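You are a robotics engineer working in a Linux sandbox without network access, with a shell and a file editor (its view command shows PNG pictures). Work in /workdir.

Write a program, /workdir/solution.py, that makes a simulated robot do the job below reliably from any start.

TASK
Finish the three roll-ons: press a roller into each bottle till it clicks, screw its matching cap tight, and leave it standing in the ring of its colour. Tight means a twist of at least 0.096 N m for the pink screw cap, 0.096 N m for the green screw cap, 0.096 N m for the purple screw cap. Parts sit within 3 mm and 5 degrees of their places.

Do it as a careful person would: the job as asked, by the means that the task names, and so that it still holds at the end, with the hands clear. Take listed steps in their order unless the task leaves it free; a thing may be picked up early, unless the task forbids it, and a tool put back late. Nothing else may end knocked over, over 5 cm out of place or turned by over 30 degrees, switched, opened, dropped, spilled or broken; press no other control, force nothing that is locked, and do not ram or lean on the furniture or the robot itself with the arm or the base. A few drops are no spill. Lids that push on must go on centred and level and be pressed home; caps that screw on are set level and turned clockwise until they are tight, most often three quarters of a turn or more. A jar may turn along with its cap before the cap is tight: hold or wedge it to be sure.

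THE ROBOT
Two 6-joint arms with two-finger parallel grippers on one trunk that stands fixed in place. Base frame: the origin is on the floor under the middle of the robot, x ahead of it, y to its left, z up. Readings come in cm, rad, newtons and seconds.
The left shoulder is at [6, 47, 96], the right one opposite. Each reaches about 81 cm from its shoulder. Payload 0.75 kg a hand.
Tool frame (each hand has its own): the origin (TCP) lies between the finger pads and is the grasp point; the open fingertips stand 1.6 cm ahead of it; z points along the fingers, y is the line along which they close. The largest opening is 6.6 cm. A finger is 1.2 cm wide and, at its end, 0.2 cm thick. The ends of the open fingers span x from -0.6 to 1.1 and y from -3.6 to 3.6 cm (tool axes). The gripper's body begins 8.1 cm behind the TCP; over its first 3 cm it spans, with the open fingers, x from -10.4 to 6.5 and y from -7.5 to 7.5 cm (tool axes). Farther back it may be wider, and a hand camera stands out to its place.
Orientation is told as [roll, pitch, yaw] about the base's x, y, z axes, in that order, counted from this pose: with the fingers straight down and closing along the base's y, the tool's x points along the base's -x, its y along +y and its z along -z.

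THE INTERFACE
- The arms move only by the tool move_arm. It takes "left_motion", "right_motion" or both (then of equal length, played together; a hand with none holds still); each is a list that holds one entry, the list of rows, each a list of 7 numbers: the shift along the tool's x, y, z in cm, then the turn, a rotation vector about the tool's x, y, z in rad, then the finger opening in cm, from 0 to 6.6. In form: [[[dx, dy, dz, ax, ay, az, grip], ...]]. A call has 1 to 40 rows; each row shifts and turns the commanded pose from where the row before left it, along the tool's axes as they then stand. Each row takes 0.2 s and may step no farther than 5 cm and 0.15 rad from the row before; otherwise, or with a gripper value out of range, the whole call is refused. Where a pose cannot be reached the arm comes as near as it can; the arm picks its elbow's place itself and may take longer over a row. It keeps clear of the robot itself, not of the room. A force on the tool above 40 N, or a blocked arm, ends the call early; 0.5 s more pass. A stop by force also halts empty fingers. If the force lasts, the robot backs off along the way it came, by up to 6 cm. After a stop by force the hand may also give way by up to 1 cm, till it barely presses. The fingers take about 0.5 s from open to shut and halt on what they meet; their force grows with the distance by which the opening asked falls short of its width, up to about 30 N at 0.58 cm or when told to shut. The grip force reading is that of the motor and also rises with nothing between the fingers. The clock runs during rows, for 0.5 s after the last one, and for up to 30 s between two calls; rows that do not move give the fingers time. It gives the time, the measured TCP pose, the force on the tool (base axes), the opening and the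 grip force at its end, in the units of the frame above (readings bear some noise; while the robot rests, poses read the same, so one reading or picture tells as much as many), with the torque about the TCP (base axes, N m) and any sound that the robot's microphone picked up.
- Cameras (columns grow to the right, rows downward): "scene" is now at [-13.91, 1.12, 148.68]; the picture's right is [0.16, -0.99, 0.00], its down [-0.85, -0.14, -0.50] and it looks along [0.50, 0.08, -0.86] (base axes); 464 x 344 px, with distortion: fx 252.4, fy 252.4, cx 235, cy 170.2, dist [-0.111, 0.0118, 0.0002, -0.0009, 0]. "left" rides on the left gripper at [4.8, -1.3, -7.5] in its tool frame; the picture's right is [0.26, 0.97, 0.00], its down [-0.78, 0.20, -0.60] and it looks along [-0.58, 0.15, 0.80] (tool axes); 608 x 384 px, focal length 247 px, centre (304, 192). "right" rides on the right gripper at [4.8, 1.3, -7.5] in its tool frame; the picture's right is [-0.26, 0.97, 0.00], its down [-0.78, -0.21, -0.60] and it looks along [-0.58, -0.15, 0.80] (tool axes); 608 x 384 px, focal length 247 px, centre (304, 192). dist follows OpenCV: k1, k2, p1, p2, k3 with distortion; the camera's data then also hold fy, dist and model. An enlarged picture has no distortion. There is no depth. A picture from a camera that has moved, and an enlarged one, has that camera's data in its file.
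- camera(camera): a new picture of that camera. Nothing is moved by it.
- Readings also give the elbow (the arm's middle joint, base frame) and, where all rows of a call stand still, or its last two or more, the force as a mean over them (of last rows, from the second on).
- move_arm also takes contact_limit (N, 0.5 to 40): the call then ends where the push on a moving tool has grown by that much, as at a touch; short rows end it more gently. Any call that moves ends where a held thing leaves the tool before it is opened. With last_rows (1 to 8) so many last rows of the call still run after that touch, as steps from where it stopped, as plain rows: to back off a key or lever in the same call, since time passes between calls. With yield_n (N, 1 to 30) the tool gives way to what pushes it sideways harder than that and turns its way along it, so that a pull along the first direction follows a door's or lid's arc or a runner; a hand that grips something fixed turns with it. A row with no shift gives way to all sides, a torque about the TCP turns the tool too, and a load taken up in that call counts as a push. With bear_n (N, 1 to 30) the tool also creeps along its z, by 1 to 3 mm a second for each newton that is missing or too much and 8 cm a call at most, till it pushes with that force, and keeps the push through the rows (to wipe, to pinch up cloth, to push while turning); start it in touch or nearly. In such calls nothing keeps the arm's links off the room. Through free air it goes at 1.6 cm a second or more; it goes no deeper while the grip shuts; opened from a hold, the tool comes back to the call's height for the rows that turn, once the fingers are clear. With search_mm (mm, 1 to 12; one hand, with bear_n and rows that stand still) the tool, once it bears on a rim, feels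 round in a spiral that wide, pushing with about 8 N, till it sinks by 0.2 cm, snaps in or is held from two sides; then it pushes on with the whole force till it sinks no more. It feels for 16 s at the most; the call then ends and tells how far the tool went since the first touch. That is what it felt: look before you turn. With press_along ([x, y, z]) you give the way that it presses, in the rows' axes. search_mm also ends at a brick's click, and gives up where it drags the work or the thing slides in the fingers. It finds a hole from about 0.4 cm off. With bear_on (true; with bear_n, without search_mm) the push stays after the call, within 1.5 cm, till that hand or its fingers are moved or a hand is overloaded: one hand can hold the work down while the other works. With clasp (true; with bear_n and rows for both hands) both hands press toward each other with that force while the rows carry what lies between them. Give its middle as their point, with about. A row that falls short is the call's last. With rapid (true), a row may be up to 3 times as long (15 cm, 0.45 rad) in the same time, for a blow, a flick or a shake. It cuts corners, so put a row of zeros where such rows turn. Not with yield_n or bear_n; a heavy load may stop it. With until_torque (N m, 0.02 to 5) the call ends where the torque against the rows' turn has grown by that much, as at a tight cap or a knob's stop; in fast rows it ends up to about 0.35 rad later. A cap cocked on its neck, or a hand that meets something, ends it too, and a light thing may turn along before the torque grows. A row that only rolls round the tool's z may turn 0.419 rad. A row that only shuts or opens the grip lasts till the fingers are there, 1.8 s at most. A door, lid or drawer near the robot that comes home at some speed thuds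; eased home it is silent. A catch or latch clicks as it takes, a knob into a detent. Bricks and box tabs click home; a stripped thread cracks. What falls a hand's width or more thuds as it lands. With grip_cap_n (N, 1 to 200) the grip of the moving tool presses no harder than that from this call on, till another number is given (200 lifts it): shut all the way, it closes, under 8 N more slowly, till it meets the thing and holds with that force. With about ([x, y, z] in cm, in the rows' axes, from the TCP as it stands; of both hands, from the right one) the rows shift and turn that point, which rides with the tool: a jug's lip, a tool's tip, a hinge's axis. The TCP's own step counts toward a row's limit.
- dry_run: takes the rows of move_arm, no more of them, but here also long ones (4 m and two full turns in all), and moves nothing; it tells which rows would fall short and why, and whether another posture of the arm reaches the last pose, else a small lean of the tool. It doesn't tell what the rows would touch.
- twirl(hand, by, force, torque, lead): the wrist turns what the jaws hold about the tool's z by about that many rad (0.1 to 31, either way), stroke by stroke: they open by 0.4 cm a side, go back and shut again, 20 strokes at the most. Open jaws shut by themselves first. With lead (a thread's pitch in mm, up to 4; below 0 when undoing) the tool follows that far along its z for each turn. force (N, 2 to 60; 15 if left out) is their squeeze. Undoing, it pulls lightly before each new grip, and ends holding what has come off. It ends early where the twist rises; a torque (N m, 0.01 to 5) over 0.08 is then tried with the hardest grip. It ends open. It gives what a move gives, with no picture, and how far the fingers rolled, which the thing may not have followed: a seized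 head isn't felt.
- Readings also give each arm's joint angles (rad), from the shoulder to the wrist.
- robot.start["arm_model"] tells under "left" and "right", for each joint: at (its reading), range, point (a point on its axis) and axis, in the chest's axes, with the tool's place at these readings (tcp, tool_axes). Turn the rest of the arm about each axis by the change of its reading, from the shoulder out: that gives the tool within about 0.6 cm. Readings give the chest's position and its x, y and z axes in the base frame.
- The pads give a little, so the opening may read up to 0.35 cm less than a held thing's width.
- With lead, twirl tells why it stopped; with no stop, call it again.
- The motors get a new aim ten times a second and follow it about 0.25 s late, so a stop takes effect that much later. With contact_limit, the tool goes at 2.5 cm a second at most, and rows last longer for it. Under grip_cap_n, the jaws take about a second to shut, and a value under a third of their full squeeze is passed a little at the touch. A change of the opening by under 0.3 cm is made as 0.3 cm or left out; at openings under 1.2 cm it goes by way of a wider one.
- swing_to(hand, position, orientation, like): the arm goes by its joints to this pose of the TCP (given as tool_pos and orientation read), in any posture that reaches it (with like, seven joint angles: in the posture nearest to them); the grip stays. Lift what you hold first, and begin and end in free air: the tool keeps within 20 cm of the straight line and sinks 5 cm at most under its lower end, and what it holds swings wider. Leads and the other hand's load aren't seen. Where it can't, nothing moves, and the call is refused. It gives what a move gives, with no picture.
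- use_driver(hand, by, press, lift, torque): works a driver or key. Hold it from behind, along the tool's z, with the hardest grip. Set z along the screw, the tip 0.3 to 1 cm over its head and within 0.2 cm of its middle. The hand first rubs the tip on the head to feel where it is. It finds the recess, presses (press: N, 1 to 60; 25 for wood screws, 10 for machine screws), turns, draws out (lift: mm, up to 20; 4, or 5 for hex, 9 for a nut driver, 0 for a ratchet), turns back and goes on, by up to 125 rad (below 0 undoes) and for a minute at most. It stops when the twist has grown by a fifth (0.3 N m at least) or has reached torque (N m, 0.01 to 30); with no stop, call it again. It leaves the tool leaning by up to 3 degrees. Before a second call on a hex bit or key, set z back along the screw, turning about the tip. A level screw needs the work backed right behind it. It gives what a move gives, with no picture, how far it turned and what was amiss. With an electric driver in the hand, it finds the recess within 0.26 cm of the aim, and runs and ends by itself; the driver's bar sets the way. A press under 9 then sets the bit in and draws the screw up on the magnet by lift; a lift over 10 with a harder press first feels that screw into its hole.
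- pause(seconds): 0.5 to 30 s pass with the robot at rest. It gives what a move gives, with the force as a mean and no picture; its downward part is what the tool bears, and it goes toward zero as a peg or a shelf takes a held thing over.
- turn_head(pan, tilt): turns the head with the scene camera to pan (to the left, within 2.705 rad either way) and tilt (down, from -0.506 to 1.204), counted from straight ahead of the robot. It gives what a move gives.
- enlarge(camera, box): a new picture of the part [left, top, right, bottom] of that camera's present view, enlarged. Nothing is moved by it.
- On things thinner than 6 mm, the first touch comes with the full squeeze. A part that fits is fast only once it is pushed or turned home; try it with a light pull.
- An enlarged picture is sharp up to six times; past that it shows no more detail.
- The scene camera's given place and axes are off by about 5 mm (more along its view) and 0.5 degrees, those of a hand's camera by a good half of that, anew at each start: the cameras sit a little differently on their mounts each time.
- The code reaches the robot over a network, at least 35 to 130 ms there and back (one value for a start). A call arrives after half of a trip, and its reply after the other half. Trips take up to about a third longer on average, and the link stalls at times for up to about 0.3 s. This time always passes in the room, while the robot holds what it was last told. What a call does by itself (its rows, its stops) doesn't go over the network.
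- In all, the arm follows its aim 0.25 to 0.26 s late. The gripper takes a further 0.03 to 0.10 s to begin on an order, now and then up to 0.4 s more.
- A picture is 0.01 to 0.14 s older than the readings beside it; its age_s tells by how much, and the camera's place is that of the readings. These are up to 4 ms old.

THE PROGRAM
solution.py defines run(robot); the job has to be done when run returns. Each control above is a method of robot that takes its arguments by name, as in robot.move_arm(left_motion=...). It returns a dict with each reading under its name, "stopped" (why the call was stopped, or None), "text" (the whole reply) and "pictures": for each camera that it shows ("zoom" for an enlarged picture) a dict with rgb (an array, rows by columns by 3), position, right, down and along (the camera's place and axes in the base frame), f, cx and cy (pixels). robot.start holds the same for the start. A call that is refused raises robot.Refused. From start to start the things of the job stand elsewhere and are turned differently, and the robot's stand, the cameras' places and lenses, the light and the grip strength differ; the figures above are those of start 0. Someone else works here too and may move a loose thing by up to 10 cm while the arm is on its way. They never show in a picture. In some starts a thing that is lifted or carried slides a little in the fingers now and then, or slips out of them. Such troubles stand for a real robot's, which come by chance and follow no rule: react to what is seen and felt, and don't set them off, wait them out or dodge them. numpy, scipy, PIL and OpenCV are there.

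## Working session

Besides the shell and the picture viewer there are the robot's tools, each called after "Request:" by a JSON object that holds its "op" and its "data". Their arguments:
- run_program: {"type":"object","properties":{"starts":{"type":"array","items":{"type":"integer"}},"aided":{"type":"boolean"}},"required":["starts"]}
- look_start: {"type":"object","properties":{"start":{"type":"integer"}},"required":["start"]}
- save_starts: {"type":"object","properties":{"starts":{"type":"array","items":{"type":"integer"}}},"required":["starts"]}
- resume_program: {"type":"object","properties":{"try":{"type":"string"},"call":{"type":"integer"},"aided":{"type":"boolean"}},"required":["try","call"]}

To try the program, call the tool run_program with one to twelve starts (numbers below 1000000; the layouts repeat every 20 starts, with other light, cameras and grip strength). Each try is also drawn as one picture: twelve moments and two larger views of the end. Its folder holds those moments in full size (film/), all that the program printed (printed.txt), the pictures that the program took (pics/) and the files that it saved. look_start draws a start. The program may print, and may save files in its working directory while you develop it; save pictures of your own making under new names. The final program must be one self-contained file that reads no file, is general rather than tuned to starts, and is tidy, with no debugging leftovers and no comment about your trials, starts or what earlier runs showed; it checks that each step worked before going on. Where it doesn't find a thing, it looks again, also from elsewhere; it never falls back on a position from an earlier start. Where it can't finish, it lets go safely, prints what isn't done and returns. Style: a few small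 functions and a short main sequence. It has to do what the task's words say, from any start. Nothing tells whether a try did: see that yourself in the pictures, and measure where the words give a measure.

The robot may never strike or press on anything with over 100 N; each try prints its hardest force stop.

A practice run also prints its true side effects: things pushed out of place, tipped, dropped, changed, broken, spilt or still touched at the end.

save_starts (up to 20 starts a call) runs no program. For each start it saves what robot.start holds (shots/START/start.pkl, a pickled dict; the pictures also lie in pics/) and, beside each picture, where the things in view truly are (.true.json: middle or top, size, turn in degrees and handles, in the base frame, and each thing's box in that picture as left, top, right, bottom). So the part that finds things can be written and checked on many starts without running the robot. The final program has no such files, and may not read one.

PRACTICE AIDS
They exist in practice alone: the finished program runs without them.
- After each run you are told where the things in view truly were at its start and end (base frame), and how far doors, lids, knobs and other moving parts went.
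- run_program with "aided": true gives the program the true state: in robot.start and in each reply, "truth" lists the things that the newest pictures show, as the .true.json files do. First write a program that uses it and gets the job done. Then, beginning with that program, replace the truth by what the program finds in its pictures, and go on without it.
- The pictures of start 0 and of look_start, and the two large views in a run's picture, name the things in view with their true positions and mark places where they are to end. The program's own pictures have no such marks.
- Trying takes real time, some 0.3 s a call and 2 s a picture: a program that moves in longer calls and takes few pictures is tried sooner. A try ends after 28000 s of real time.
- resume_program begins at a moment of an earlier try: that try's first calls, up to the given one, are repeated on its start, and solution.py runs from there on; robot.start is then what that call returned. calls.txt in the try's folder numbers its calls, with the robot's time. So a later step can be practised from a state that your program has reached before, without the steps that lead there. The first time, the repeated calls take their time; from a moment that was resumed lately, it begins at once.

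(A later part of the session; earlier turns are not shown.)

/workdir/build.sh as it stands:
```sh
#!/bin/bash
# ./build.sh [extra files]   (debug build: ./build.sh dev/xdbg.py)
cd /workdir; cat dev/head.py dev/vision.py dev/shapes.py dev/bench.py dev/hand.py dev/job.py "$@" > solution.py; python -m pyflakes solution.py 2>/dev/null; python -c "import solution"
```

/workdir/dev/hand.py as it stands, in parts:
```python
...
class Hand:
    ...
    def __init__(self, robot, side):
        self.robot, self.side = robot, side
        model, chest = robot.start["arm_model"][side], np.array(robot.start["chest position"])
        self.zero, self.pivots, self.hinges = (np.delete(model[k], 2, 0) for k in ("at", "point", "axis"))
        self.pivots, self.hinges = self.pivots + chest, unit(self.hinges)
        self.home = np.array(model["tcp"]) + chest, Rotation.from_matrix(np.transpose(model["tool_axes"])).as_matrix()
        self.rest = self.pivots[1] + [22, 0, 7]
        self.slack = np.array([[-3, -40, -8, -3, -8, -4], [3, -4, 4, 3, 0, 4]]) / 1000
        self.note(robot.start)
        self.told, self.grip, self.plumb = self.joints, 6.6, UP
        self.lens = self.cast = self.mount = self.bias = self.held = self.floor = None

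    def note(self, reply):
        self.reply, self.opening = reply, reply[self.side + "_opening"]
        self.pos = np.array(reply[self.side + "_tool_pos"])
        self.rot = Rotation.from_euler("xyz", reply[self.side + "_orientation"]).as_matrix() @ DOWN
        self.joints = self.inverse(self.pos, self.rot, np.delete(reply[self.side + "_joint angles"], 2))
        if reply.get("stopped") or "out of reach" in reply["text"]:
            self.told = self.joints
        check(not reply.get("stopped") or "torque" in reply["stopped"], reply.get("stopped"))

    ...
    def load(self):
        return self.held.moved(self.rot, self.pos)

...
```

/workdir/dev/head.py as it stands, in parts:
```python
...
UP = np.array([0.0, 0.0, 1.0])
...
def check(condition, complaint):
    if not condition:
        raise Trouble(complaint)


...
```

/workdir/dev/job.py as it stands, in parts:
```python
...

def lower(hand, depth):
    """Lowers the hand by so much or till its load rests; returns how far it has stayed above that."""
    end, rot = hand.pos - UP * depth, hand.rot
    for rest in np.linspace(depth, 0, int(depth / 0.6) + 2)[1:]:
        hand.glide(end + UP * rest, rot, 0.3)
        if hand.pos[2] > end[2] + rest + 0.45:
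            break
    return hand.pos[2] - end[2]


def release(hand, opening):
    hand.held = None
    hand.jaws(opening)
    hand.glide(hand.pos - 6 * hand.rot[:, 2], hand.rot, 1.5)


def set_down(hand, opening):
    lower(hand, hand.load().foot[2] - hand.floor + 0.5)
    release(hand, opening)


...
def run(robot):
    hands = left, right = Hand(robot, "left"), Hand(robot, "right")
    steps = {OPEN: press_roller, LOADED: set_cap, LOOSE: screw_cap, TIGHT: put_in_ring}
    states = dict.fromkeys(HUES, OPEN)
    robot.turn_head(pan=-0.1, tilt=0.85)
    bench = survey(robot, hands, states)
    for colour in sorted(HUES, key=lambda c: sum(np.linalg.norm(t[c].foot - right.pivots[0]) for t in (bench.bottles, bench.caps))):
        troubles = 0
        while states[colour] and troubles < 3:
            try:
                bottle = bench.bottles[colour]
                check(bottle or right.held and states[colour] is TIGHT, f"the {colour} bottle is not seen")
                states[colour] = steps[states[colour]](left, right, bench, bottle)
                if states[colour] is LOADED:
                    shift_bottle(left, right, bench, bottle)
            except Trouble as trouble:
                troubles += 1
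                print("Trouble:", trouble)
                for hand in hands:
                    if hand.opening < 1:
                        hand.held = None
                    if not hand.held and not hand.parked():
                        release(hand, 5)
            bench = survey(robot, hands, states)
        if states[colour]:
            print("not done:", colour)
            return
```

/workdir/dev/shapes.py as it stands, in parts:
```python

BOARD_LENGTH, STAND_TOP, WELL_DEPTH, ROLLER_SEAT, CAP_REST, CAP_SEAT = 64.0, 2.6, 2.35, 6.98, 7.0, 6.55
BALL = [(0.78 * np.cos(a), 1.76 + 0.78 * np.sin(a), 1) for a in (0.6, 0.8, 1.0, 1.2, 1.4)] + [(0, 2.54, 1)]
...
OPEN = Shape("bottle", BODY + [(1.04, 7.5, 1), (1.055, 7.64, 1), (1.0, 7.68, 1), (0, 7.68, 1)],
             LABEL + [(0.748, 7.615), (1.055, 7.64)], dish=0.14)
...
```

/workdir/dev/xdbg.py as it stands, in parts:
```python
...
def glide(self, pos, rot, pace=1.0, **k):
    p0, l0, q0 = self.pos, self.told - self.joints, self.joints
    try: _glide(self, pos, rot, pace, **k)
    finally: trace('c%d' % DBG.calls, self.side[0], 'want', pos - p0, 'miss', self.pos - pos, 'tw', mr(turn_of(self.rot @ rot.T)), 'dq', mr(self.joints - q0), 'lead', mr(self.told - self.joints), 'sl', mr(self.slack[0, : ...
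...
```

```bash
cd /workdir && cat runs/023_start0/trace.txt | cut -c1-230
```

```text
c10 l want [ 0.06 -0.32 -6.64] miss [-0.02 -0.03 -0.11] tw [ 5  2 -3] dq [   2   60  124    1 -198   -1] lead [  2 -10   9   2 -13   3] sl [ -4 -30 -13] [ 3 -8  6] F [0.8, -0.1, 2.3] 
c13 l want [ 1.17 -1.36 -3.76] miss [-0.02 -0.07  0.06] tw [-4 -8  2] dq [ 13  98 -49 -61 -77  38] lead [  0  -3 -20   4  -3  -4] sl [ -4 -30 -17] [ 1 -5  6] F [-5.4, 7.9, 1.3] 
c15 l want [ 0.27 -0.51 -2.82] miss [ 0.12 -0.03  0.09] tw [-8 -5  0] dq [ -4  62 -23   8 -46  -4] lead [ -3   0 -26   4   6  -2] sl [ -3 -30 -22] [ 1 -2  6] F [-5.5, 6.5, 1.4] 
c17 l want [ 0.11 -0.39 -2.49] miss [ 0.12 -0.05 -0.02] tw [-3  3 -1] dq [ -1  67 -43   4 -16  -2] lead [  4  -5 -16  -2  -1   6] sl [ -3 -30 -19] [ 4 -4  6] F [-4.4, 7.4, 2.2] 
c18 l want [-0.12  0.05  0.  ] miss [-0.13  0.29 -0.45] tw [ 8  9 -1] dq [ 1  0 15  0 -3  1] lead [  4 -32  -4  -2   2   5] sl [ -3 -32 -19] [ 4 -4  0] F [4.1, -6.6, -1.1] 
c19 l want [ 0.13 -0.29  0.47] miss [-0.01 -0.19  0.08] tw [-1  0 -3] dq [  4   1 -20  -4   7   3] lead [  3 -36  -7  -3  -4   8] sl [ -3 -36 -12] [ 3 -4  0] F [0.7, -1.1, -0.9] 
c20 l want [0.01 0.19 0.  ] miss [ 0.02  0.18 -0.36] tw [ 6 -2  8] dq [ -1  -2  16 -10  -8  14] lead [ -4 -38  -8   7   4  -6] sl [ -4 -38 -12] [ 3 -4 -5] F [2.1, -3.4, -2.5] 
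c21 l want [-0.02 -0.18  0.28] miss [-0.2   0.1  -0.22] tw [7 3 3] dq [ 2 -1 -1  6  4 -5] lead [  3 -41 -14   1   0  -1] sl [ -4 -41 -14] [ 3 -4 -5] F [-1.3, 1.5, -2.5] 
c22 l want [ 0.2  -0.1   0.22] miss [ 0.02  0.14 -0.14] tw [6 2 7] dq [-4  1 -5  0  3  0] lead [ -3 -42 -14   1  -3  -1] sl [ -3 -41 -14] [ 3 -4 -5] F [-0.1, 1.0, -0.9] 
c23 l want [-0.02 -0.14  0.14] miss [ 0.01 -0.15  0.1 ] tw [-3  0  4] dq [ 2 -1 -5  4 -3 -2] lead [  3 -42 -12  -3   0   1] sl [ -3 -41 -13] [ 3 -4 -5] F [1.1, -1.6, -2.0] 
c24 l want [-0.01  0.15 -0.1 ] miss [ 0.28 -0.    0.12] tw [-3 -1  4] dq [-5  0 -1  0  1 -5] lead [  1 -43   0  -3  -1   6] sl [ -1 -41 -13] [ 3 -4  0] F [2.6, -4.8, -1.4] 
c26 l want [-0.01  0.   10.28] miss [-0.    0.01 -0.64] tw [11 10  5] dq [  -1 -120 -107    9  238  -14] lead [ -1 -60   2   1  -8  -5] sl [ -1 -52  -4] [ 3 -4  0] F [-0.7, -0.2, -3.2] 
c27 l want [0.7  5.95 0.64] miss [0.09 0.11 0.65] tw [-8 -8  4] dq [ -68 -215  351  -10 -162   11] lead [  1 -43  -6   2  -5   4] sl [  0 -47  -4] [ 3 -4 -3] F [6.3, -7.0, -0.6] 
c28 l want [ 0.6   5.84 -0.65] miss [-0.03 -0.18  0.33] tw [-6 -3  0] dq [ -74 -127  230   -1  -98    8] lead [ -3 -42   0   1  -7   3] sl [ -2 -44  -4] [ 3 -4 -1] F [4.6, -6.5, -1.1] 
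c29 l want [ 0.03  0.18 -0.33] miss [-0.02 -0.06 -0.13] tw [-2  1  5] dq [-2  7  4  0 -5  3] lead [-4 -6 -1  1 -2  0] sl [ -4 -44  -4] [ 3 -5 -1] F [-1.7, 0.8, 0.9] 
c32 l want [ 0.75 -0.65 -1.18] miss [-0.07  0.14 -0.22] tw [ 1  1 -1] dq [-14  42 -19  33 -31 -30] lead [ -2  -5 -13   1   2  -1] sl [ -3 -44 -10] [ 3 -5 -1] F [-5.3, 5.2, 0.7] 
c33 l want [ 0.07 -0.14  0.22] miss [-0.08 -0.02 -0.14] tw [-1  1 -3] dq [ 2  1 -5  1  2  0] lead [  2 -47 -12   0   0  -2] sl [ -3 -47 -11] [ 2 -5 -1] F [0.2, -0.4, -2.5] 
c34 l want [0.08 0.02 0.14] miss [ 0.1  -0.03  0.04] tw [-4 -1 -3] dq [-3  0 -5  2  3 -5] lead [ -1 -49  -8  -2  -3   3] sl [ -2 -49 -11] [ 2 -5 -1] F [-0.4, 0.6, -4.8] 
c35 l want [-0.1   0.03  0.  ] miss [ 0.08 -0.03  0.18] tw [-6 -2 -3] dq [ 0 -4  1  0  1  0] lead [  3 -47   1  -2  -4   3] sl [ -2 -48 -11] [ 3 -5  1] F [2.7, -2.9, -2.8] 
c36 l want [-0.08  0.03 -0.22] miss [-0.06  0.09 -0.22] tw [ 3  5 -2] dq [1 7 3 0 2 2] lead [ 3 -8  0 -2 -6  1] sl [ -2 -48 -11] [ 3 -7  0] F [-2.8, 3.2, 0.0] 
c37 l want [ 0.06 -0.09  0.22] miss [ 0.18 -0.27  0.28] tw [-12 -10  -2] dq [  2  -5  -6  -3 -10   3] lead [  1 -46  -8   1   4  -2] sl [ -2 -47  -9] [ 3 -7  0] F [2.8, -4.0, -3.2] 
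c38 l want [-0.18  0.27 -0.28] miss [-0.13  0.07 -0.04] tw [4 4 0] dq [ 1  2  5  0 14  2] lead [ 0 -6 -1  1  0 -3] sl [ -2 -47  -9] [ 3 -6 -1] F [-1.3, 2.3, 0.7] 
c39 l want [ 0.13 -0.07  0.  ] miss [ 0.08 -0.12 -0.03] tw [-1  0 -1] dq [-1  6 -8  0 -4 -2] lead [-2 -9 -6  1  4  0] sl [ -2 -47  -8] [ 3 -8 -1] F [-0.6, 1.4, 2.1] 
c41 l want [-0.15  0.09 -0.77] miss [ 0.11 -0.02  0.1 ] tw [-2 -6 -1] dq [  0   5  16  -1 -26   0] lead [-2 -6 -1  5  2 -3] sl [ -2 -47  -8] [ 3 -7 -1] F [0.6, -0.8, 1.6] 
c42 l want [-0.11  0.02 -0.1 ] miss [-0.08 -0.01 -0.04] tw [-3  1 -5] dq [ 0  0  4  9 -1 -8] lead [ 4 -6 -2 -4  3  6] sl [ -2 -47  -8] [ 4 -7 -2] F [-0.4, -1.5, 1.3] 
c43 l want [0.08 0.01 0.  ] miss [-0.01  0.06 -0.05] tw [-1  1 -2] dq [-1  1  0 -3  0  4] lead [-2 -6 -9  0  3  2] sl [ -2 -47  -9] [ 4 -6 -2] F [-2.4, 3.2, 0.5] 
c44 l want [ 0.01 -0.06  0.  ] miss [-0.14 -0.03 -0.03] tw [-1  3 -2] dq [ 2  1 -1  2  2  1] lead [  2  -5 -10  -2   1   1] sl [ -2 -47 -10] [ 3 -5 -2] F [-4.0, 5.8, -0.5] 
c45 l want [0.14 0.03 0.12] miss [0.09 0.03 0.06] tw [-4  1  0] dq [-4 -2 -3  1  1 -3] lead [  0 -46  -9  -3   0   3] sl [ -1 -46  -9] [ 3 -5 -2] F [2.7, -3.3, -2.4] 
c46 l want [-0.09 -0.03  0.  ] miss [0.11 0.   0.05] tw [-4  0  0] dq [ 0  0 -1  0  1  0] lead [  4 -47   1  -3  -1   3] sl [ -1 -46  -9] [ 4 -5  1] F [3.9, -4.8, -2.7] 
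c47 l want [-0.11 -0.   -0.11] miss [-0.    0.   -0.01] tw [ 2 -3 -1] dq [  5   1   2 -10   0   9] lead [ 2 -6  1  7 -1 -6] sl [ -1 -46  -9] [ 3 -6  1] F [0.8, -1.2, 1.8] 
c49 l want [ 0.02 -0.01 -0.11] miss [-0.11 -0.03 -0.04] tw [5 3 0] dq [ 0  5 -4  6  5 -3] lead [ 1 -7 -7  1 -6 -4] sl [ -1 -46  -8] [ 3 -6  1] F [-2.9, 4.0, 1.0] 
c50 l want [0.11 0.03 0.  ] miss [-0.05 -0.05  0.02] tw [2 3 0] dq [-2  0 -1  3 -1 -3] lead [-2 -6 -9 -2 -4 -1] sl [ -2 -46  -9] [ 3 -6  1] F [-4.0, 3.2, 0.2] 
c51 l want [0.05 0.05 0.  ] miss [-0.03 -0.07  0.01] tw [2 3 0] dq [ 0  1 -2  0  1  0] lead [-3 -6 -7 -2 -5 -1] sl [ -3 -46  -9] [ 3 -6  1] F [-5.1, 5.8, 1.5] 
c52 l want [0.03 0.07 0.  ] miss [-0.02 -0.02 -0.1 ] tw [3 4 2] dq [-1  1  2  0 -2  2] lead [-3 -8  1 -2 -4 -2] sl [ -3 -46  -9] [ 3 -6  1] F [0.0, -1.5, 2.0] 
c53 l want [ 0.    0.   -0.55] miss [0.13 0.05 0.12] tw [-3 -5  0] dq [ -2   6   7  -2 -18   0] lead [-2 -2 -1  0  0 -2] sl [ -3 -46  -9] [ 3 -4  0] F [0.8, -1.8, 2.5] 
c61 l want [-0.95  0.95  5.85] miss [ 0.08 -0.08 -0.01] tw [-1 -2  2] dq [   3 -122   -5    0  125    2] lead [  2 -49  -5   3  -1   0] sl [ -3 -48  -7] [ 3 -4  0] F [1.1, 0.4, -3.1] 
c62 l want [0.  0.  3.7] miss [-0.04 -0.03  0.09] tw [0 0 1] dq [  1 -41 -67   1 108  -1] lead [  1 -48  -5   4  -3  -2] sl [ -3 -48  -6] [ 3 -4  0] F [-0.6, 0.6, -3.5] 
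c70 r want [ 0.36  0.15 -6.2 ] miss [-0.16 -0.14 -0.21] tw [-4  5 -1] dq [   0   60  118   -5 -197    0] lead [ 1 -4 -2  0 -7 -3] sl [ -3 -30 -13] [ 2 -4  1] F [2.8, 1.0, 3.2] 
c73 r want [ 2.42  0.88 -3.63] miss [-0.11 -0.12 -0.28] tw [-2  0  2] dq [  -6  160 -171    3   36  -10] lead [ -2  -2 -25   0  10  -1] sl [ -2 -30 -20] [ 2 -3  1] F [-9.5, -4.5, 1.2] 
c75 r want [ 1.14  0.64 -2.53] miss [-0.17 -0.06 -0.03] tw [-3 11  2] dq [  0  93 -95   8  12  -5] lead [ -1  -3 -23  -1  -2   2] sl [ -2 -30 -22] [ 2 -3  1] F [-10.3, -3.8, 1.5] 
c77 r want [ 0.98  0.47 -2.32] miss [ 0.11  0.08 -0.08] tw [ 4 -7  2] dq [  1  82 -75  -3 -26   0] lead [  2  -5 -24  -4   3   4] sl [ -2 -30 -23] [ 2 -4  1] F [-10.1, -4.1, 2.1] 
c78 r want [-0.11 -0.08  0.  ] miss [-0.35 -0.15 -0.67] tw [-6  7  3] dq [ 1  0 19 -4 -2  1] lead [  1 -34 -11  -1   6   3] sl [ -2 -34 -23] [ 2 -4 -6] F [7.0, 3.1, -2.1] 
c79 r want [0.35 0.15 0.75] miss [0.12 0.02 0.19] tw [-3 -2 -2] dq [  0   0 -31  -3  21   6] lead [ -3 -36 -13   5  -1  -2] sl [ -3 -36 -17] [ 2 -4 -6] F [-5.8, -2.4, -0.4] 
c80 r want [-0.12 -0.02 -0.19] miss [0.05 0.17 0.05] tw [-1 -1 -1] dq [ 2  2  0  2 -2  1] lead [ 0 -5 -3  3  1 -3] sl [ -3 -36 -17] [ 1 -5 -3] F [3.0, 2.0, 1.3] 
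c81 r want [-0.05 -0.17  0.  ] miss [-0.07 -0.08 -0.26] tw [-3  3 -5] dq [-3 -2 12 -1 -5  2] lead [ -3 -37  -9   4   6  -5] sl [ -3 -37 -17] [ 1 -5 -7] F [5.2, 2.2, -2.2] 
c82 r want [0.07 0.08 0.21] miss [0.04 0.05 0.14] tw [-5  2 -6] dq [  2   2 -16  -3  14   4] lead [  0 -41  -4   7  -8  -9] sl [ -3 -41  -9] [ 0 -5 -7] F [-5.2, -3.7, -1.5] 
c84 r want [-0.02 -0.02 12.89] miss [-0.11 -0.09 -1.03] tw [-7 16  3] dq [  -2 -128 -156    6  293   -3] lead [ -2 -55 -12   4   2  -2] sl [ -2 -50 -11] [ 0 -5 -7] F [-0.5, 0.5, -4.4] 
c85 r want [-12.65  13.51   1.03] miss [ 0.25 -0.02  0.55] tw [10 -3 -9] dq [ 289 -181  292    1 -136    9] lead [  4 -52   4   0  -6   0] sl [ -2 -51 -11] [ 2 -5  0] F [9.3, 8.4, 0.5] 
c86 r want [-13.01  13.43  -0.55] miss [-0.04 -0.1  -0.3 ] tw [-12   1   4] dq [ 300  127 -212   -8  105   -7] lead [  3 -12  -6   1  -8   0] sl [ -2 -51  -8] [ 2 -9  0] F [-6.7, -11.9, -1.7] 
c87 r want [0.04 0.1  0.3 ] miss [0.03 0.08 0.17] tw [-6 -4  5] dq [  1   1 -15  -2   7   0] lead [  2 -54   3   2 -14   1] sl [ -2 -54  -1] [ 2 -9  0] F [-1.5, -1.4, -2.7] 
c90 r want [ 1.34  0.45 -2.74] miss [-0.06 -0.28 -0.53] tw [-10   1   0] dq [-19 104 -96  11  26 -20] lead [ -2  -4 -27   7   7  -1] sl [ -2 -54 -17] [ 2 -6  0] F [-8.1, -11.4, -0.8] 
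c91 r want [0.06 0.28 0.53] miss [0.08 0.02 0.06] tw [-2 -1  1] dq [  0  11 -40   3  21  -1] lead [ -1 -10 -12   8  -2   0] sl [ -2 -54 -14] [ 2 -8  0] F [-1.4, -1.9, 0.4] 
c92 r want [-0.08 -0.02  0.  ] miss [-0.09  0.01 -0.04] tw [-2  5  2] dq [ 1 -3  6  5  0 -1] lead [  3 -54  -2   3  -2   1] sl [ -2 -54 -14] [ 3 -8 -2] F [8.6, 14.2, 0.5] 
c93 r want [ 0.09 -0.01  0.  ] miss [-0.08  0.07 -0.08] tw [0 8 2] dq [-1  5 -6  4  2  0] lead [ -3 -12 -10  -1  -3   2] sl [ -3 -54 -12] [  3 -10  -2] F [-9.0, -11.8, -1.3] 
c94 r want [ 0.08 -0.07  0.  ] miss [-0.01 -0.13 -0.51] tw [-6 11  1] dq [-2  1 13  0 -7 -2] lead [ -2 -14 -13  -1   4   4] sl [ -2 -54 -12] [  3 -10  -8] F [-2.5, -3.3, -0.6] 
c95 r want [0.01 0.13 0.57] miss [-0.02  0.04  0.2 ] tw [ 2 -2  2] dq [  4 -11   0  -7  -2   3] lead [  2 -51  -7  -1  -5   5] sl [ -2 -52 -12] [  2 -10  -7] F [7.5, 12.0, -0.3] 
c96 r want [ 0.02 -0.04 -0.2 ] miss [ 0.05 -0.03 -0.17] tw [-3  0 -3] dq [-1  6 -1 -3 -1  5] lead [ -2 -13  -6   2  -4   0] sl [ -2 -52 -12] [  2 -12  -7] F [-8.6, -12.7, -1.3] 
c98 r want [-0.17  0.02 -0.73] miss [ 0.04  0.06 -0.04] tw [ 3 -3  1] dq [  3  -8  43  -3 -43   2] lead [  2 -53  -3   0  -2   4] sl [ -2 -53 -12] [  2 -12  -5] F [8.3, 13.1, 0.4] 
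c99 r want [-0.04 -0.06  0.  ] miss [0.03 0.05 0.04] tw [ 3 -3  1] dq [ 0 -1  1  0  0  0] lead [  2 -54   1   0  -3   4] sl [ -2 -54 -12] [  2 -12   1] F [8.6, 14.0, -0.7] 
c100 r want [-0.03 -0.05  0.  ] miss [-0.02 -0.03 -0.01] tw [ 3 -3  1] dq [ 0 -6 13  0 -6  0] lead [  2 -50  -8   0   4   4] sl [ -2 -52 -12] [  2 -12  -5] F [7.5, 9.6, -1.0] 
c102 r want [-0.08  0.   -1.27] miss [0.   0.19 0.32] tw [ 3 -5  2] dq [  4   4  25  -5 -38   3] lead [  1 -14   9   2 -10   3] sl [ -2 -52 -12] [  1 -13   4] F [1.9, 3.8, 1.7] 
c103 r want [-0.   -0.19 -0.32] miss [ 0.02 -0.07 -0.15] tw [-1  2  1] dq [-4 -2 18  5 -9 -4] lead [  0 -11  -1  -4  -1   7] sl [ -1 -52 -12] [  1 -11   1] F [0.8, 1.6, 1.6] 
c104 r want [-0.02  0.07  0.15] miss [ 0.04 -0.06 -0.05] tw [-4  1  0] dq [ 1  3 -9 -3  8  2] lead [  2 -56  -4  -1  -9   5] sl [ -1 -56  -7] [  2 -11   1] F [0.9, 3.4, -2.9] 
c105 r want [-0.04  0.06  0.  ] miss [0.05 0.07 0.23] tw [ 1 -6  1] dq [ 2 -3  1 -4 -5  2] lead [  1 -51 -10   3  -4   3] sl [ -1 -56 -10] [  1 -11   1] F [1.5, 3.7, -2.2] 
c106 r want [-0.05 -0.07 -0.18] miss [-0.04  0.03  0.21] tw [ 1 -2  0] dq [ 0 -3  4  4  1  0] lead [  1 -48   0   0  -4   3] sl [ -1 -56 -10] [  1 -11   0] F [8.1, 12.5, 0.7] 
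c107 r want [ 0.04 -0.03 -0.21] miss [0.03 0.09 0.22] tw [ 5 -6  2] dq [ 0  0  1 -1 -6 -1] lead [ -1  -6 -13   1   2   5] sl [ -1 -56 -13] [ 1 -6  0] F [-5.3, -6.6, -0.4] 
c108 r want [-0.03 -0.09 -0.22] miss [-0.15 -0.13 -0.29] tw [-5  1  0] dq [ 0  0 15  1 -2  2] lead [ -2  -5 -11   0   4   3] sl [ -1 -56 -13] [ 1 -5 -6] F [-2.2, -3.9, 1.2] 
c109 r want [0.15 0.13 0.29] miss [-0.14 -0.12 -0.34] tw [-8  3  0] dq [  0   6 -10   0   8   0] lead [ -3 -10 -11   0  -4   3] sl [ -3 -56 -12] [ 1 -5 -6] F [-7.8, -11.6, -0.8] 
c111 r want [ 0.04  0.13 -0.02] miss [0.09 0.19 0.33] tw [ 6 -8  0] dq [  4 -15  27 -11 -43   5] lead [ -1 -55   2   3  -6   2] sl [ -3 -56 -12] [ 0 -5 -2] F [8.7, 12.5, -0.4] 
c112 r want [-0.09 -0.19 -0.33] miss [-0.01  0.05  0.25] tw [ 2 -4  1] dq [ 0 -3  7  2  2 -2] lead [ -1 -52   4   1  -8   3] sl [ -3 -56 -12] [ 0 -5  2] F [2.3, 5.8, -2.3] 
c113 r want [ 0.01 -0.05 -0.25] miss [-0.04 -0.07 -0.51] tw [-3  2  1] dq [ -2   7  10   4 -10  -2] lead [-2 -8 -6 -3  2  6] sl [ -2 -56 -12] [ 0 -7  2] F [-4.0, -4.9, 1.0] 
c114 r want [0.04 0.07 0.51] miss [ 0.08 -0.09  0.35] tw [ 1 -5 -6] dq [  0 -12  -4  -8   9   9] lead [ -2 -47 -17   4   3  -2] sl [ -2 -50 -15] [ 0 -7  2] F [5.8, 8.7, -1.4] 
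c115 r want [-0.08  0.09 -0.35] miss [-0.06 -0.01  0.09] tw [-3 -5 -2] dq [ 3  5 -1 -1  0 -1] lead [ -1  -3 -20   6   3  -1] sl [ -2 -50 -20] [-1 -5  2] F [-3.6, -6.7, 0.5] 
c116 r want [0.06 0.01 0.  ] miss [-0.05  0.08 -0.07] tw [-4 -4  1] dq [  0   7 -12   1   7  -3] lead [ -3 -10 -10   5  -4   2] sl [ -3 -50 -14] [-1 -8  2] F [-6.1, -8.7, -0.9] 
c117 r want [ 0.05 -0.08  0.  ] miss [-0.1  -0.06 -0.25] tw [-6  2  0] dq [-2 -1  9  5 -3 -2] lead [ -2 -51  -5   0   0   4] sl [ -2 -51 -14] [-1 -8 -2] F [7.3, 13.0, 0.6] 
c118 r want [0.1  0.06 0.23] miss [-0.07 -0.05 -0.07] tw [-4  3 -1] dq [-1 -2 -1  2  1  0] lead [ -3 -50 -17  -2  -2   4] sl [ -3 -50 -17] [-1 -8 -2] F [-1.4, -2.0, -3.3] 
c119 r want [ 0.    0.   -0.48] miss [ 0.05 -0.04 -0.07] tw [ 5 -5 -1] dq [  0  -2  25  -2 -29   1] lead [ -2  -1 -19   0  11   3] sl [ -3 -50 -17] [ -1  -1 -13] F [0.9, 3.1, 1.6] 
c120 r want [-0.05  0.04 -0.4 ] miss [ 0.03 -0.16  0.01] tw [-4  0 -1] dq [-1  8 -5  0  8 -1] lead [ -1   2 -24   2   8   3] sl [ -3 -50 -21] [ -1   1 -13] F [-4.3, -9.0, 1.8] 
c121 r want [-0.03  0.16 -0.49] miss [0.13 0.01 0.48] tw [ 0 -1  0] dq [  0   7 -13   1   2  -1] lead [  1   3   2   2 -12   4] sl [ -3 -50 -21] [1 2 2] F [-7.8, -14.0, 7.5] 
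c123 r want [-1.09 -1.8   5.62] miss [-0.09 -0.1  -0.35] tw [-11   5   2] dq [   0 -150  105   -1   57   -1] lead [ -1 -57   9   4  -3   4] sl [ -3 -54 -21] [1 2 6] F [7.3, 11.1, -0.3] 
c124 r want [0.   0.   3.76] miss [-0.03  0.11  0.57] tw [11  0 -2] dq [   0  -19 -108    5  118    2] lead [ -1 -52 -14  -2  -3   2] sl [ -3 -53 -17] [1 2 6] F [-1.7, -2.4, -3.5] 
c130 l want [ 0.15 -0.25  0.63] miss [ 0.1  -0.06 -0.1 ] tw [ 2  1 -2] dq [  0  -2 -15   0  -2   0] lead [    2   -41    -3     0    -9 -6277] sl [ -4 -41  -7] [ 2 -4  2] F [1.5, -1.8, -1.9] 
c133 l want [ 0.62 -0.77 -4.58] miss [ 0.12 -0.13  0.  ] tw [-3 -1  1] dq [ 33 100 -18 -86 -53  49] lead [ 4 -8 -4 -5 -9  4] sl [ -4 -41  -5] [ 3 -6  2] F [-5.7, 6.1, 0.4] 
c135 l want [-0.23  0.36 -2.88] miss [ 0.1   0.03 -0.27] tw [1 6 9] dq [  -7  -12  129    9 -155    7] lead [ -1 -49   7  -2 -11   4] sl [ -2 -46  -5] [ 3 -6  5] F [6.1, -7.9, -1.6] 
c137 l want [-0.08 -0.11 -2.24] miss [ 0.03  0.04 -0.01] tw [-1  0 -3] dq [  3  26  32  -5 -63   5] lead [ 5 -5  3 -8 -8 12] sl [ -2 -46  -5] [ 4 -6  4] F [0.5, -1.2, 2.6] 
c151 l want [-0.18 -0.22  0.27] miss [-0.04  0.02 -0.03] tw [ 3 -1  4] dq [   5   -4   -2    2    5 2878] lead [  3 -46  -6   2   0   2] sl [ -2 -46  -6] [ 3 -6  4] F [2.7, -4.4, -1.2] 
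c152 l want [ 0.04 -0.02  0.03] miss [ 0.2  -0.11  0.09] tw [-13  -5   5] dq [  -5   -4    3    8  -16 2865] lead [  2 -43  -8  -3   3   5] sl [  0 -44  -6] [ 3 -6  4] F [4.0, -3.6, -2.5] 
c153 l want [-0.2   0.11 -0.09] miss [-0.06  0.17 -0.24] tw [-7  3 10] dq [ 0 -2 15  1 -3  5] lead [  5 -45  -3  -5   6   0] sl [  0 -45  -6] [ 5 -6  0] F [5.6, -5.8, -2.2] 
c154 l want [ 0.06 -0.17  0.24] miss [-0.05  0.05 -0.04] tw [-10  -1  10] dq [ 2 -3 -1 -1 -1  2] lead [  5 -44  -9  -4   7  -2] sl [  0 -45  -9] [ 5 -6  0] F [6.6, -6.4, -1.3] 
c155 l want [ 0.05 -0.05  0.  ] miss [-0.08  0.04 -0.04] tw [-10  -1   8] dq [ 1  0  1  0 -1 -1] lead [  4  -4 -13  -4   8  -1] sl [  0 -45 -13] [ 5 -4  0] F [-3.2, 3.1, 0.0] 
c156 l want [ 0.08 -0.04  0.08] miss [-0.04  0.09 -0.09] tw [-10  -1  10] dq [-1  0  1  0 -1  1] lead [  1  -4 -16  -4   9  -1] sl [  1 -45 -16] [ 5 -4  0] F [-5.3, 5.9, -0.1] 
c157 l want [ 0.04 -0.09  0.09] miss [0.   0.03 0.  ] tw [-8  0 10] dq [ 0  3 -9 -1  9  0] lead [  5  -7 -10  -3   0  -2] sl [  1 -45 -12] [ 5 -4  0] F [-5.6, 6.3, 0.5] 
c161 r want [-0.01 -0.   -8.24] miss [0.1  0.08 0.07] tw [ 4 -3 -1] dq [  -1  269  -52   -1 -230   -1] lead [  1  -4 -12  -1  -7   1] sl [ -4 -34 -14] [ 1 -3  4] F [-1.6, -4.2, 3.5] 
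c162 l want [0. 0. 8.] miss [-0.2  -0.01 -0.45] tw [4 5 3] dq [   3  -82 -116    6  205   -9] lead [  2 -49 -21   1  10  -5] sl [  1 -47 -17] [ 5 -4  0] F [1.0, -0.4, -4.4] 
c165 r want [ 2.49  3.91 -0.81] miss [ 0.11 -0.04 -0.16] tw [ 0 -1  1] dq [  -7   93 -200  -10  102   22] lead [  0  -8 -11   4   4   3] sl [ -2 -34 -12] [ 1 -6  4] F [-3.2, -5.7, 2.5] 
c167 r want [1.3  2.33 0.37] miss [ 0.04 -0.06 -0.08] tw [2 8 0] dq [   1   11 -106   -1  133    2] lead [  4  -6 -13  11   2 -11] sl [ -2 -34 -13] [ 4 -6  4] F [-2.8, -5.7, 3.5] 
c169 r want [1.45 2.55 0.03] miss [ 0.02 -0.04 -0.09] tw [-5  2 -2] dq [   2   52 -136    5   89  -13] lead [  5  -5 -14   9  -3  -9] sl [ -2 -34 -13] [ 5 -5  4] F [-3.6, -6.2, 2.6] 
c176 r want [-3.14 -5.09  0.54] miss [-0.03  0.09  0.38] tw [ 1 -4 -1] dq [   3 -127  276    4 -153   -4] lead [  2 -26   3 -12 -13  13] sl [ -2 -29 -13] [ 3 -5  4] F [3.5, 4.8, -5.4] 
c177 r want [-2.62 -4.24  0.44] miss [-0.    0.16  0.38] tw [12 -2 10] dq [  -2  -87  203  -14 -128   11] lead [  7 -25   7   3  -9   4] sl [ -2 -27 -13] [ 7 -5  5] F [2.9, 4.3, -4.5] 
c178 l want [ 0.    0.   -0.59] miss [ 0.1  -0.15  0.56] tw [-6 -4  5] dq [ 0  2 -2  0 -6  5] lead [  0   2  15  -1 -12  -7] sl [  1 -47 -17] [ 5  2 15] F [0.9, -1.7, 0.8] 
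c180 l want [-0.41 -0.04  5.99] miss [ 0.03 -0.11  1.33] tw [-21 -23   2] dq [   9  -56 -149   -3  174    1] lead [  2 -25 -12   0   8 -13] sl [  1 -34 -14] [ 3  2 15] F [0.5, 0.4, -3.3] 
c182 r want [0.   0.   7.16] miss [-0.04 -0.12  0.07] tw [ 4 -1 -2] dq [   0 -228   39    2  185    1] lead [  6 -24   1   1   6   3] sl [ -2 -25 -13] [ 7 -5  3] F [4.1, 4.2, -3.9] 
```

```bash
cd /workdir && python - <<'E'
s=open('dev/hand.py').read()
s=s.replace('''        self.note(robot.start)
        self.told, self.grip, self.plumb = self.joints, 6.6, UP
        self.lens = self.cast = self.mount = self.bias = self.held = self.floor = None

    def note(self, reply):
        self.reply, self.opening = reply, reply[self.side + "_opening"]
''','''        self.read(robot.start)
        self.told, self.grip, self.plumb = self.joints, 6.6, UP
        self.lens = self.cast = self.mount = self.bias = self.held = self.floor = self.mate = None

    def read(self, reply):
        self.reply, self.opening, self.push = reply, reply[self.side + "_opening"], reply[self.side + "_force"][2]
''')
s=s.replace('''        if reply.get("stopped") or "out of reach" in reply["text"]:
            self.told = self.joints
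        check(''','''        if "commanded pose is now" in reply["text"]:
            self.told = self.joints + self.slack.mean(0)

    def note(self, reply):
        self.read(reply)
        self.mate.read(reply)
        check(''')
open('dev/hand.py','w').write(s)
s=open('dev/job.py').read()
a=s.index('def lower('); b=s.index('def release(')
s=s[:a]+'''def lower(hand, depth):
    """Lowers the hand by so much or till its load rests; returns how far it has stayed above that."""
    end, rot = hand.pos - UP * depth, hand.rot
    for _ in range(int(depth / 0.6) + 4):
        hand.glide(end + UP * max(hand.pos[2] - end[2] - 0.6, 0), rot, 0.3)
        if hand.push > 6.5 or hand.pos[2] < end[2] + 0.2:
            break
    return hand.pos[2] - end[2]


'''+s[b:]
s=s.replace('''    lower(hand, hand.load().foot[2] - hand.floor + 0.5)
''','''    hand.glide(hand.pos - UP * max(hand.load().foot[2] - hand.floor - 1.5, 0), hand.rot)
    lower(hand, hand.load().foot[2] - hand.floor + 2)
''')
s=s.replace('''    steps = {OPEN''','''    left.mate, right.mate = right, left
    steps = {OPEN''')
open('dev/job.py','w').write(s)
E
grep -h "out of reach" runs/*/printed.txt | cut -c1-400 | sed 's/.*\(row [0-9]*.*\)/\1/' | sort | uniq -c | sort -rn | head -5; ./build.sh dev/xdbg.py
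```

```text
      1 row 5: the arm can't take that pose from this posture; short by 1.0 cm and 0.0 rad)
      1 row 2: joint 6 at its end (1 is at the shoulder); short by 0.4 cm and 0.035 rad) | stops so far: 1, the hardest at 41 N
```

Request:
{"op": "run_program", "data": {"starts": [0], "aided": true}}

```text
start 0: the program crashed; ended at 358 s after 233 calls; force stops 0; side effects: bottle purple is still touched; picture: runs/024_start0/film.png
truly, at the start (base frame, cm): counter stand middle [56.5, -4.4, 76.2], turned -47.0 degrees; rose bottle middle [40.4, 16.8, 78.7], turned -47.0 degrees; mint bottle middle [48.2, 8.3, 78.7], turned -47.0 degrees; lavender bottle middle [39.5, 8.2, 78.7], turned -47.0 degrees; roller middle [30.0, 5.2, 76.4], turned -47.0 degrees; pink screw cap middle [64.0, -28.1, 76.6], turned -47.0 degrees; roller middle [33.7, 1.1, 76.4], turned -47.0 degrees; green screw cap middle [73.4, -22.8, 76.6], turned -47.0 degrees; roller middle [37.5, -2.9, 76.4], turned -47.0 degrees; purple screw cap middle [64.0, -19.2, 76.6], turned -47.0 degrees; roll-on kit board middle [53.9, -6.8, 74.9], turned -47.0 degrees
truly, at the end (base frame, cm): counter stand middle [56.7, -4.4, 76.2], turned -47.0 degrees; rose bottle middle [40.4, 16.8, 78.7], turned -47.0 degrees; mint bottle middle [48.2, 8.3, 78.7], turned -47.0 degrees; lavender bottle middle [27.8, -47.0, 101.7], turned -107.0 degrees; roller middle [30.0, 5.2, 76.4], turned -47.0 degrees; pink screw cap middle [64.0, -28.1, 76.6], turned -47.0 degrees; roller middle [33.7, 1.1, 76.4], turned -47.0 degrees; green screw cap middle [73.4, -22.8, 76.6], turned -47.0 degrees; roller middle [30.4, -47.0, 105.2], turned -100.0 degrees; purple screw cap middle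 [30.4, -47.0, 105.1], turned 100.0 degrees
.93  6.18]
  #44 c211 r TIGHT purple m 0.75 foot [ 56.97 -10.34  83.24] ax [-0.01 -0.  ] moved [ 0.  0. -0.] tool [ 2.76 -0.01  4.04]
  #45 c211 r RING purple m 1.00 foot [60.3  -8.5  76.91] ax [0.02 0.01] moved [ 0.02  0.02 -0.04] tool [ 3.46 -0.41 11.38] rel [-3.47 -1.92  6.22]
  #46 c213 r TIGHT purple m 0.74 foot [58.92 -9.46 80.56] ax [0.02 0.02] moved [ 0. -0.  0.] tool [ 2.76 -0.01  4.04]
  #47 c213 r RING purple m 1.00 foot [60.25 -8.5  77.02] ax [0.02 0.01] moved [-0.11 -0.04  0.05] tool [ 3.38 -0.02  7.89] rel [-1.41 -1.    3.5 ]
  #48 c215 r TIGHT purple m 0.71 foot [60.38 -8.49 78.42] ax [0.02 0.02] moved [ 0. -0.  0.] tool [ 2.76 -0.02  4.04]
  #49 c215 r RING purple m 0.99 foot [60.26 -8.49 77.15] ax [0.02 0.01] moved [-0.04 -0.02  0.08] tool [3.56 0.05 5.03] rel [ 0.1  -0.01  1.27]
  #50 c220 r TIGHT purple m 0.73 foot [60.33 -8.43 77.62] ax [0.02 0.01] moved [-0.01 -0.    0.  ] tool [ 2.76 -0.01  4.04]
  #51 c220 r RING purple m 0.94 foot [60.29 -8.48 77.13] ax [0.02 0.01] moved [ 0.01  0.   -0.01] tool [ 3.09 -0.03  4.4 ] rel [0.03 0.04 0.48]
    lower 1.32 r t 353.5 pos [60.55 -8.3  80.5 ] q [ 1.05  0.52 -0.02] lead [ 1  5  0 -6  9 11] F [-2.1, -0.6, 10.0] Tz 0.0 op 3.08 
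Trouble: the bottle does not go into its ring
  #52 c233 survey level 74.5 OPEgr[47.7  8.4] 0.38 OPEpi[39.9 16.8] 0.27 CAPgr[ 73.  -22.7] 0.66 CAPpi[ 63.6 -28. ] 0.74 RINpu[60.  -8.2] 0.36 RINgr[56.2 -4.3] 0.45 RINpi[52.6 -0.4] 0.40 CUPwh[29.3  5.2] 0.29 CUPwh[33.   1.1] 0.26
        true lavender bottle [27.8, -47.0, 101.7] yaw -107.0 tilt 37
        true purple screw cap [30.4, -47.0, 105.1] yaw 100.0 tilt 37
== put_in_ring call 233 cpu 29
Traceback (most recent call last):
  File "solution.py", line 882, in run
    def run(robot): _run(Spy(robot)); print('cpu %.0f' % time.process_time(), 'calls', DBG.calls)
                    ~~~~^^^^^^^^^^^^
  File "solution.py", line 791, in run
    states[colour] = steps[states[colour]](left, right, bench, bottle)
                     ~~~~~~~~~~~~~~~~~~~~~^^^^^^^^^^^^^^^^^^^^^^^^^^^^
  File "solution.py", line 854, in g
    r = f(*a, **k)
  File "solution.py", line 761, in put_in_ring
    ring = bench.rings[bottle.colour]
                       ^^^^^^^^^^^^^
AttributeError: 'NoneType' object has no attribute 'colour'
```

```bash
cd /workdir && sed -n '/== put_in_ring/,$p' runs/024_start0/printed.txt | head -22 | cut -c1-220; grep -n "lower\|release l" runs/024_start0/printed.txt | cut -c1-200; tail -14 runs/024_start0/trace.txt | cut -c1-200
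```

```text
== put_in_ring call 194 cpu 22 the purple bottle
  #38 c198 r TIGHT purple m 0.84 foot [39.65  8.15 74.48] ax [0.01 0.01] moved [ 0.56 -0.33  0.01] tool [ 2.59 -0.72 14.17]
  #39 c199 r TIGHT purple m 0.73 foot [39.63  8.15 74.5 ] ax [0.01 0.01] moved [-0.03 -0.02  0.01] tool [ 2.55 -0.7  14.14]
  #40 c201 r TIGHT purple m 0.77 foot [39.66  8.2  74.58] ax [0.01 0.01] moved [0.01 0.   0.03] tool [2.89 0.25 9.37]
  #41 c203 r TIGHT purple m 0.75 foot [39.68  8.2  74.64] ax [0.01 0.02] moved [-0.01 -0.04  0.03] tool [ 2.74 -0.05  6.58]
    grip r t 316.2 pos [39.58  8.27 79.56] q [ 1.21  0.42 -0.04] lead [  1  -7 -17  -5   3   6] F [-3.5, -7.2, 1.2] Tz -0.04 op 3.08 
    carry r t 325.8 pos [ 56.77 -10.41  88.11] q [1.31 0.54 0.02] lead [  1  -4 -26   0   4   0] F [-4.9, -3.9, 0.0] Tz 0.01 op 3.08 
  #42 c210 r TIGHT purple m 0.75 foot [ 56.96 -10.36  83.23] ax [-0.01 -0.  ] moved [ 0.04  0.15 -0.02] tool [ 2.76 -0.01  4.04]
  #43 c210 r RING purple m 1.00 foot [60.27 -8.52 76.95] ax [0.02 0.01] moved [ 0.51 -0.2  -0.31] tool [ 3.43 -0.39 11.33] rel [-3.44 -1.93  6.18]
  #44 c211 r TIGHT purple m 0.75 foot [ 56.97 -10.34  83.24] ax [-0.01 -0.  ] moved [ 0.  0. -0.] tool [ 2.76 -0.01  4.04]
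  #45 c211 r RING purple m 1.00 foot [60.3  -8.5  76.91] ax [0.02 0.01] moved [ 0.02  0.02 -0.04] tool [ 3.46 -0.41 11.38] rel [-3.47 -1.92  6.22]
  #46 c213 r TIGHT purple m 0.74 foot [58.92 -9.46 80.56] ax [0.02 0.02] moved [ 0. -0.  0.] tool [ 2.76 -0.01  4.04]
  #47 c213 r RING purple m 1.00 foot [60.25 -8.5  77.02] ax [0.02 0.01] moved [-0.11 -0.04  0.05] tool [ 3.38 -0.02  7.89] rel [-1.41 -1.    3.5 ]
  #48 c215 r TIGHT purple m 0.71 foot [60.38 -8.49 78.42] ax [0.02 0.02] moved [ 0. -0.  0.] tool [ 2.76 -0.02  4.04]
  #49 c215 r RING purple m 0.99 foot [60.26 -8.49 77.15] ax [0.02 0.01] moved [-0.04 -0.02  0.08] tool [3.56 0.05 5.03] rel [ 0.1  -0.01  1.27]
  #50 c220 r TIGHT purple m 0.73 foot [60.33 -8.43 77.62] ax [0.02 0.01] moved [-0.01 -0.    0.  ] tool [ 2.76 -0.01  4.04]
  #51 c220 r RING purple m 0.94 foot [60.29 -8.48 77.13] ax [0.02 0.01] moved [ 0.01  0.   -0.01] tool [ 3.09 -0.03  4.4 ] rel [0.03 0.04 0.48]
    lower 1.32 r t 353.5 pos [60.55 -8.3  80.5 ] q [ 1.05  0.52 -0.02] lead [ 1  5  0 -6  9 11] F [-2.1, -0.6, 10.0] Tz 0.0 op 3.08 
Trouble: the bottle does not go into its ring
  #52 c233 survey level 74.5 OPEgr[47.7  8.4] 0.38 OPEpi[39.9 16.8] 0.27 CAPgr[ 73.  -22.7] 0.66 CAPpi[ 63.6 -28. ] 0.74 RINpu[60.  -8.2] 0.36 RINgr[56.2 -4.3] 0.45 RINpi[52.6 -0.4] 0.40 CUPwh[29.3  5.2] 0.29 CUPwh[33.  
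        true lavender bottle [27.8, -47.0, 101.7] yaw -107.0 tilt 37
        true purple screw cap [30.4, -47.0, 105.1] yaw 100.0 tilt 37
17:    lower 0.00 l t 74.4 pos [39.31  7.84 84.89] q [1.56 0.8  0.02] lead [-1 -3 -5  0  4 -4] F [0.5, -0.6, 2.3] Tz 0.04 op 1.92 
27:    release l t 88.2 pos [38.22  8.84 90.1 ] q [1.57 0.91 0.03] lead [  1 -40 -10   3  12  -2] F [5.7, -5.4, -0.4] Tz 0.01 op 4.52 
46:    lower 0.46 r t 167.3 pos [39.74  8.23 85.13] q [ 0.8   1.02 -0.02] lead [ 1  5 -7  2  2  0] F [-0.2, 0.6, 9.2] Tz -0.02 op 2.72 
76:    lower 1.53 l t 289.0 pos [39.5   8.01 84.22] q [ 1.3   1.15 -0.77] lead [  0  -9  -7  -1   0 -15] F [-0.9, 2.4, 9.7] Tz 0.0 op 2.72 
77:    release l t 292.6 pos [39.01  7.82 89.59] q [ 1.23  1.29 -0.77] lead [  1 -56 -16   1   7 -17] F [0.7, 0.6, -3.9] Tz -0.01 op 5.04 
97:    lower 1.32 r t 353.5 pos [60.55 -8.3  80.5 ] q [ 1.05  0.52 -0.02] lead [ 1  5  0 -6  9 11] F [-2.1, -0.6, 10.0] Tz 0.0 op 3.08 
c216 r want [-0.12 -0.02 -0.77] miss [-0.06 -0.16 -0.48] tw [-6  9  0] dq [ -1  11  21   5 -28  -4] lead [  0  -9   1   1 -10   3] sl [ -2 -45 -28] [ 1 -6  1] F [3.5, 1.8, 1.1] 
c217 r want [0.06 0.16 0.48] miss [-0.14 -0.08 -0.63] tw [ 0  9 -3] dq [ 1  0  6  5 -9  3] lead [  2 -52  -4  -5  -5   4] sl [ -2 -52 -28] [ 2 -6  1] F [8.6, 5.9, -4.3] 
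c218 r want [0.14 0.08 0.63] miss [0.27 0.05 0.36] tw [ 0 -2 -2] dq [  0  -3 -25 -10  19   3] lead [  3 -55  -8  -2  -8   1] sl [ -2 -54 -16] [ 3 -6  1] F [5.2, 3.4, -4.1] 
c219 r want [-0.27 -0.05 -0.36] miss [ 0.02  0.05 -0.06] tw [ 1 -1 -1] dq [  2  -2  19   2 -17   0] lead [  2 -57   2   4  -6  -2] sl [ -2 -57 -16] [ 2 -6  2] F [10.4, 7.4, -2.6] 
c221 r want [-0.02 -0.04 -0.08] miss [-0.13 -0.02 -0.1 ] tw [2 0 0] dq [ 1 -3 13  1 -8  1] lead [  2 -53  -9   2   3   0] sl [ -2 -57 -16] [ 2 -6 -5] F [10.6, 7.3, -3.4] 
c222 r want [0.13 0.02 0.  ] miss [-0.07 -0.09 -0.21] tw [ 2  4 -4] dq [-2  5 -4  2  2  1] lead [ -1  -8 -18   0   1  -1] sl [ -1 -57 -17] [ 2 -7 -5] F [-9.7, -6.5, -0.3] 
c223 r want [0.07 0.09 0.31] miss [ 0.12 -0.    0.24] tw [ 8 -2 -2] dq [-2 -4 -8  6  4 -7] lead [  1 -56 -13  -7  -3   6] sl [ -1 -57 -15] [ 2 -7 -5] F [2.6, 2.9, -3.6] 
c224 r want [-0.12  0.   -0.24] miss [-0.03 -0.02 -0.1 ] tw [ 6 -3 -3] dq [  2   0  12  -5 -12   6] lead [  1  -5 -15  -1   9   0] sl [ -1 -57 -15] [  1  -5 -11] F [-2.8, -1.8, 0.3] 
c225 r want [ 0.   0.  -0.6] miss [0.14 0.1  0.26] tw [ 8 -8  0] dq [  0   7   2   4 -21  -3] lead [  2  -2 -11  -5   3   3] sl [ -1 -57 -15] [  1  -3 -11] F [-1.8, -1.8, 3.8] 
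c226 r want [-0.14 -0.1  -0.6 ] miss [-0.02  0.   -0.25] tw [-5  0  2] dq [ 1 13 -1 -8  2  3] lead [ 1 -7 -9  1  3  2] sl [ -1 -57 -15] [  1  -6 -11] F [-2.9, -2.6, 1.4] 
c227 r want [ 0.02  0.   -0.6 ] miss [-0.02  0.04  0.01] tw [ 4  4 -2] dq [ -1  10   2  13 -14  -3] lead [-1 -6 -7 -3 -3  3] sl [ -1 -57 -15] [ 1 -6 -7] F [-0.4, -0.6, 2.5] 
c228 r want [ 0.02 -0.04 -0.6 ] miss [0.19 0.09 0.57] tw [ 7 -6  0] dq [ -1   4  -3  -2 -11  -2] lead [ 0  0 -2 -8 -5  7] sl [ -1 -57 -15] [ 1 -3 -2] F [-3.6, -1.3, 6.0] 
c229 r want [-0.19 -0.09 -0.6 ] miss [0.3  0.2  0.58] tw [  9 -19   4] dq [  1   1   3  -7 -17  -1] lead [ 1  5  0 -6  9 11] sl [ -1 -57 -15] [ 1  5 -1] F [-2.1, -0.6, 10.0] 
c230 r want [ 0.    0.   13.49] miss [-0.23 -0.22 -0.15] tw [ -7  12 -10] dq [   1 -167 -148  -11  328   19] lead [  0 -52 -22   0  -2  -3] sl [ -1 -54 -19] [ 1  5 -1] F [-0.6, -0.8, -5.7] 
```

```bash
cd /workdir && sed -i 's/= 64.0, 2.6, 2.35,/= 64.0, 2.6, 1.5,/' dev/shapes.py && ./build.sh dev/xdbg.py
```

```text
(no output)
```

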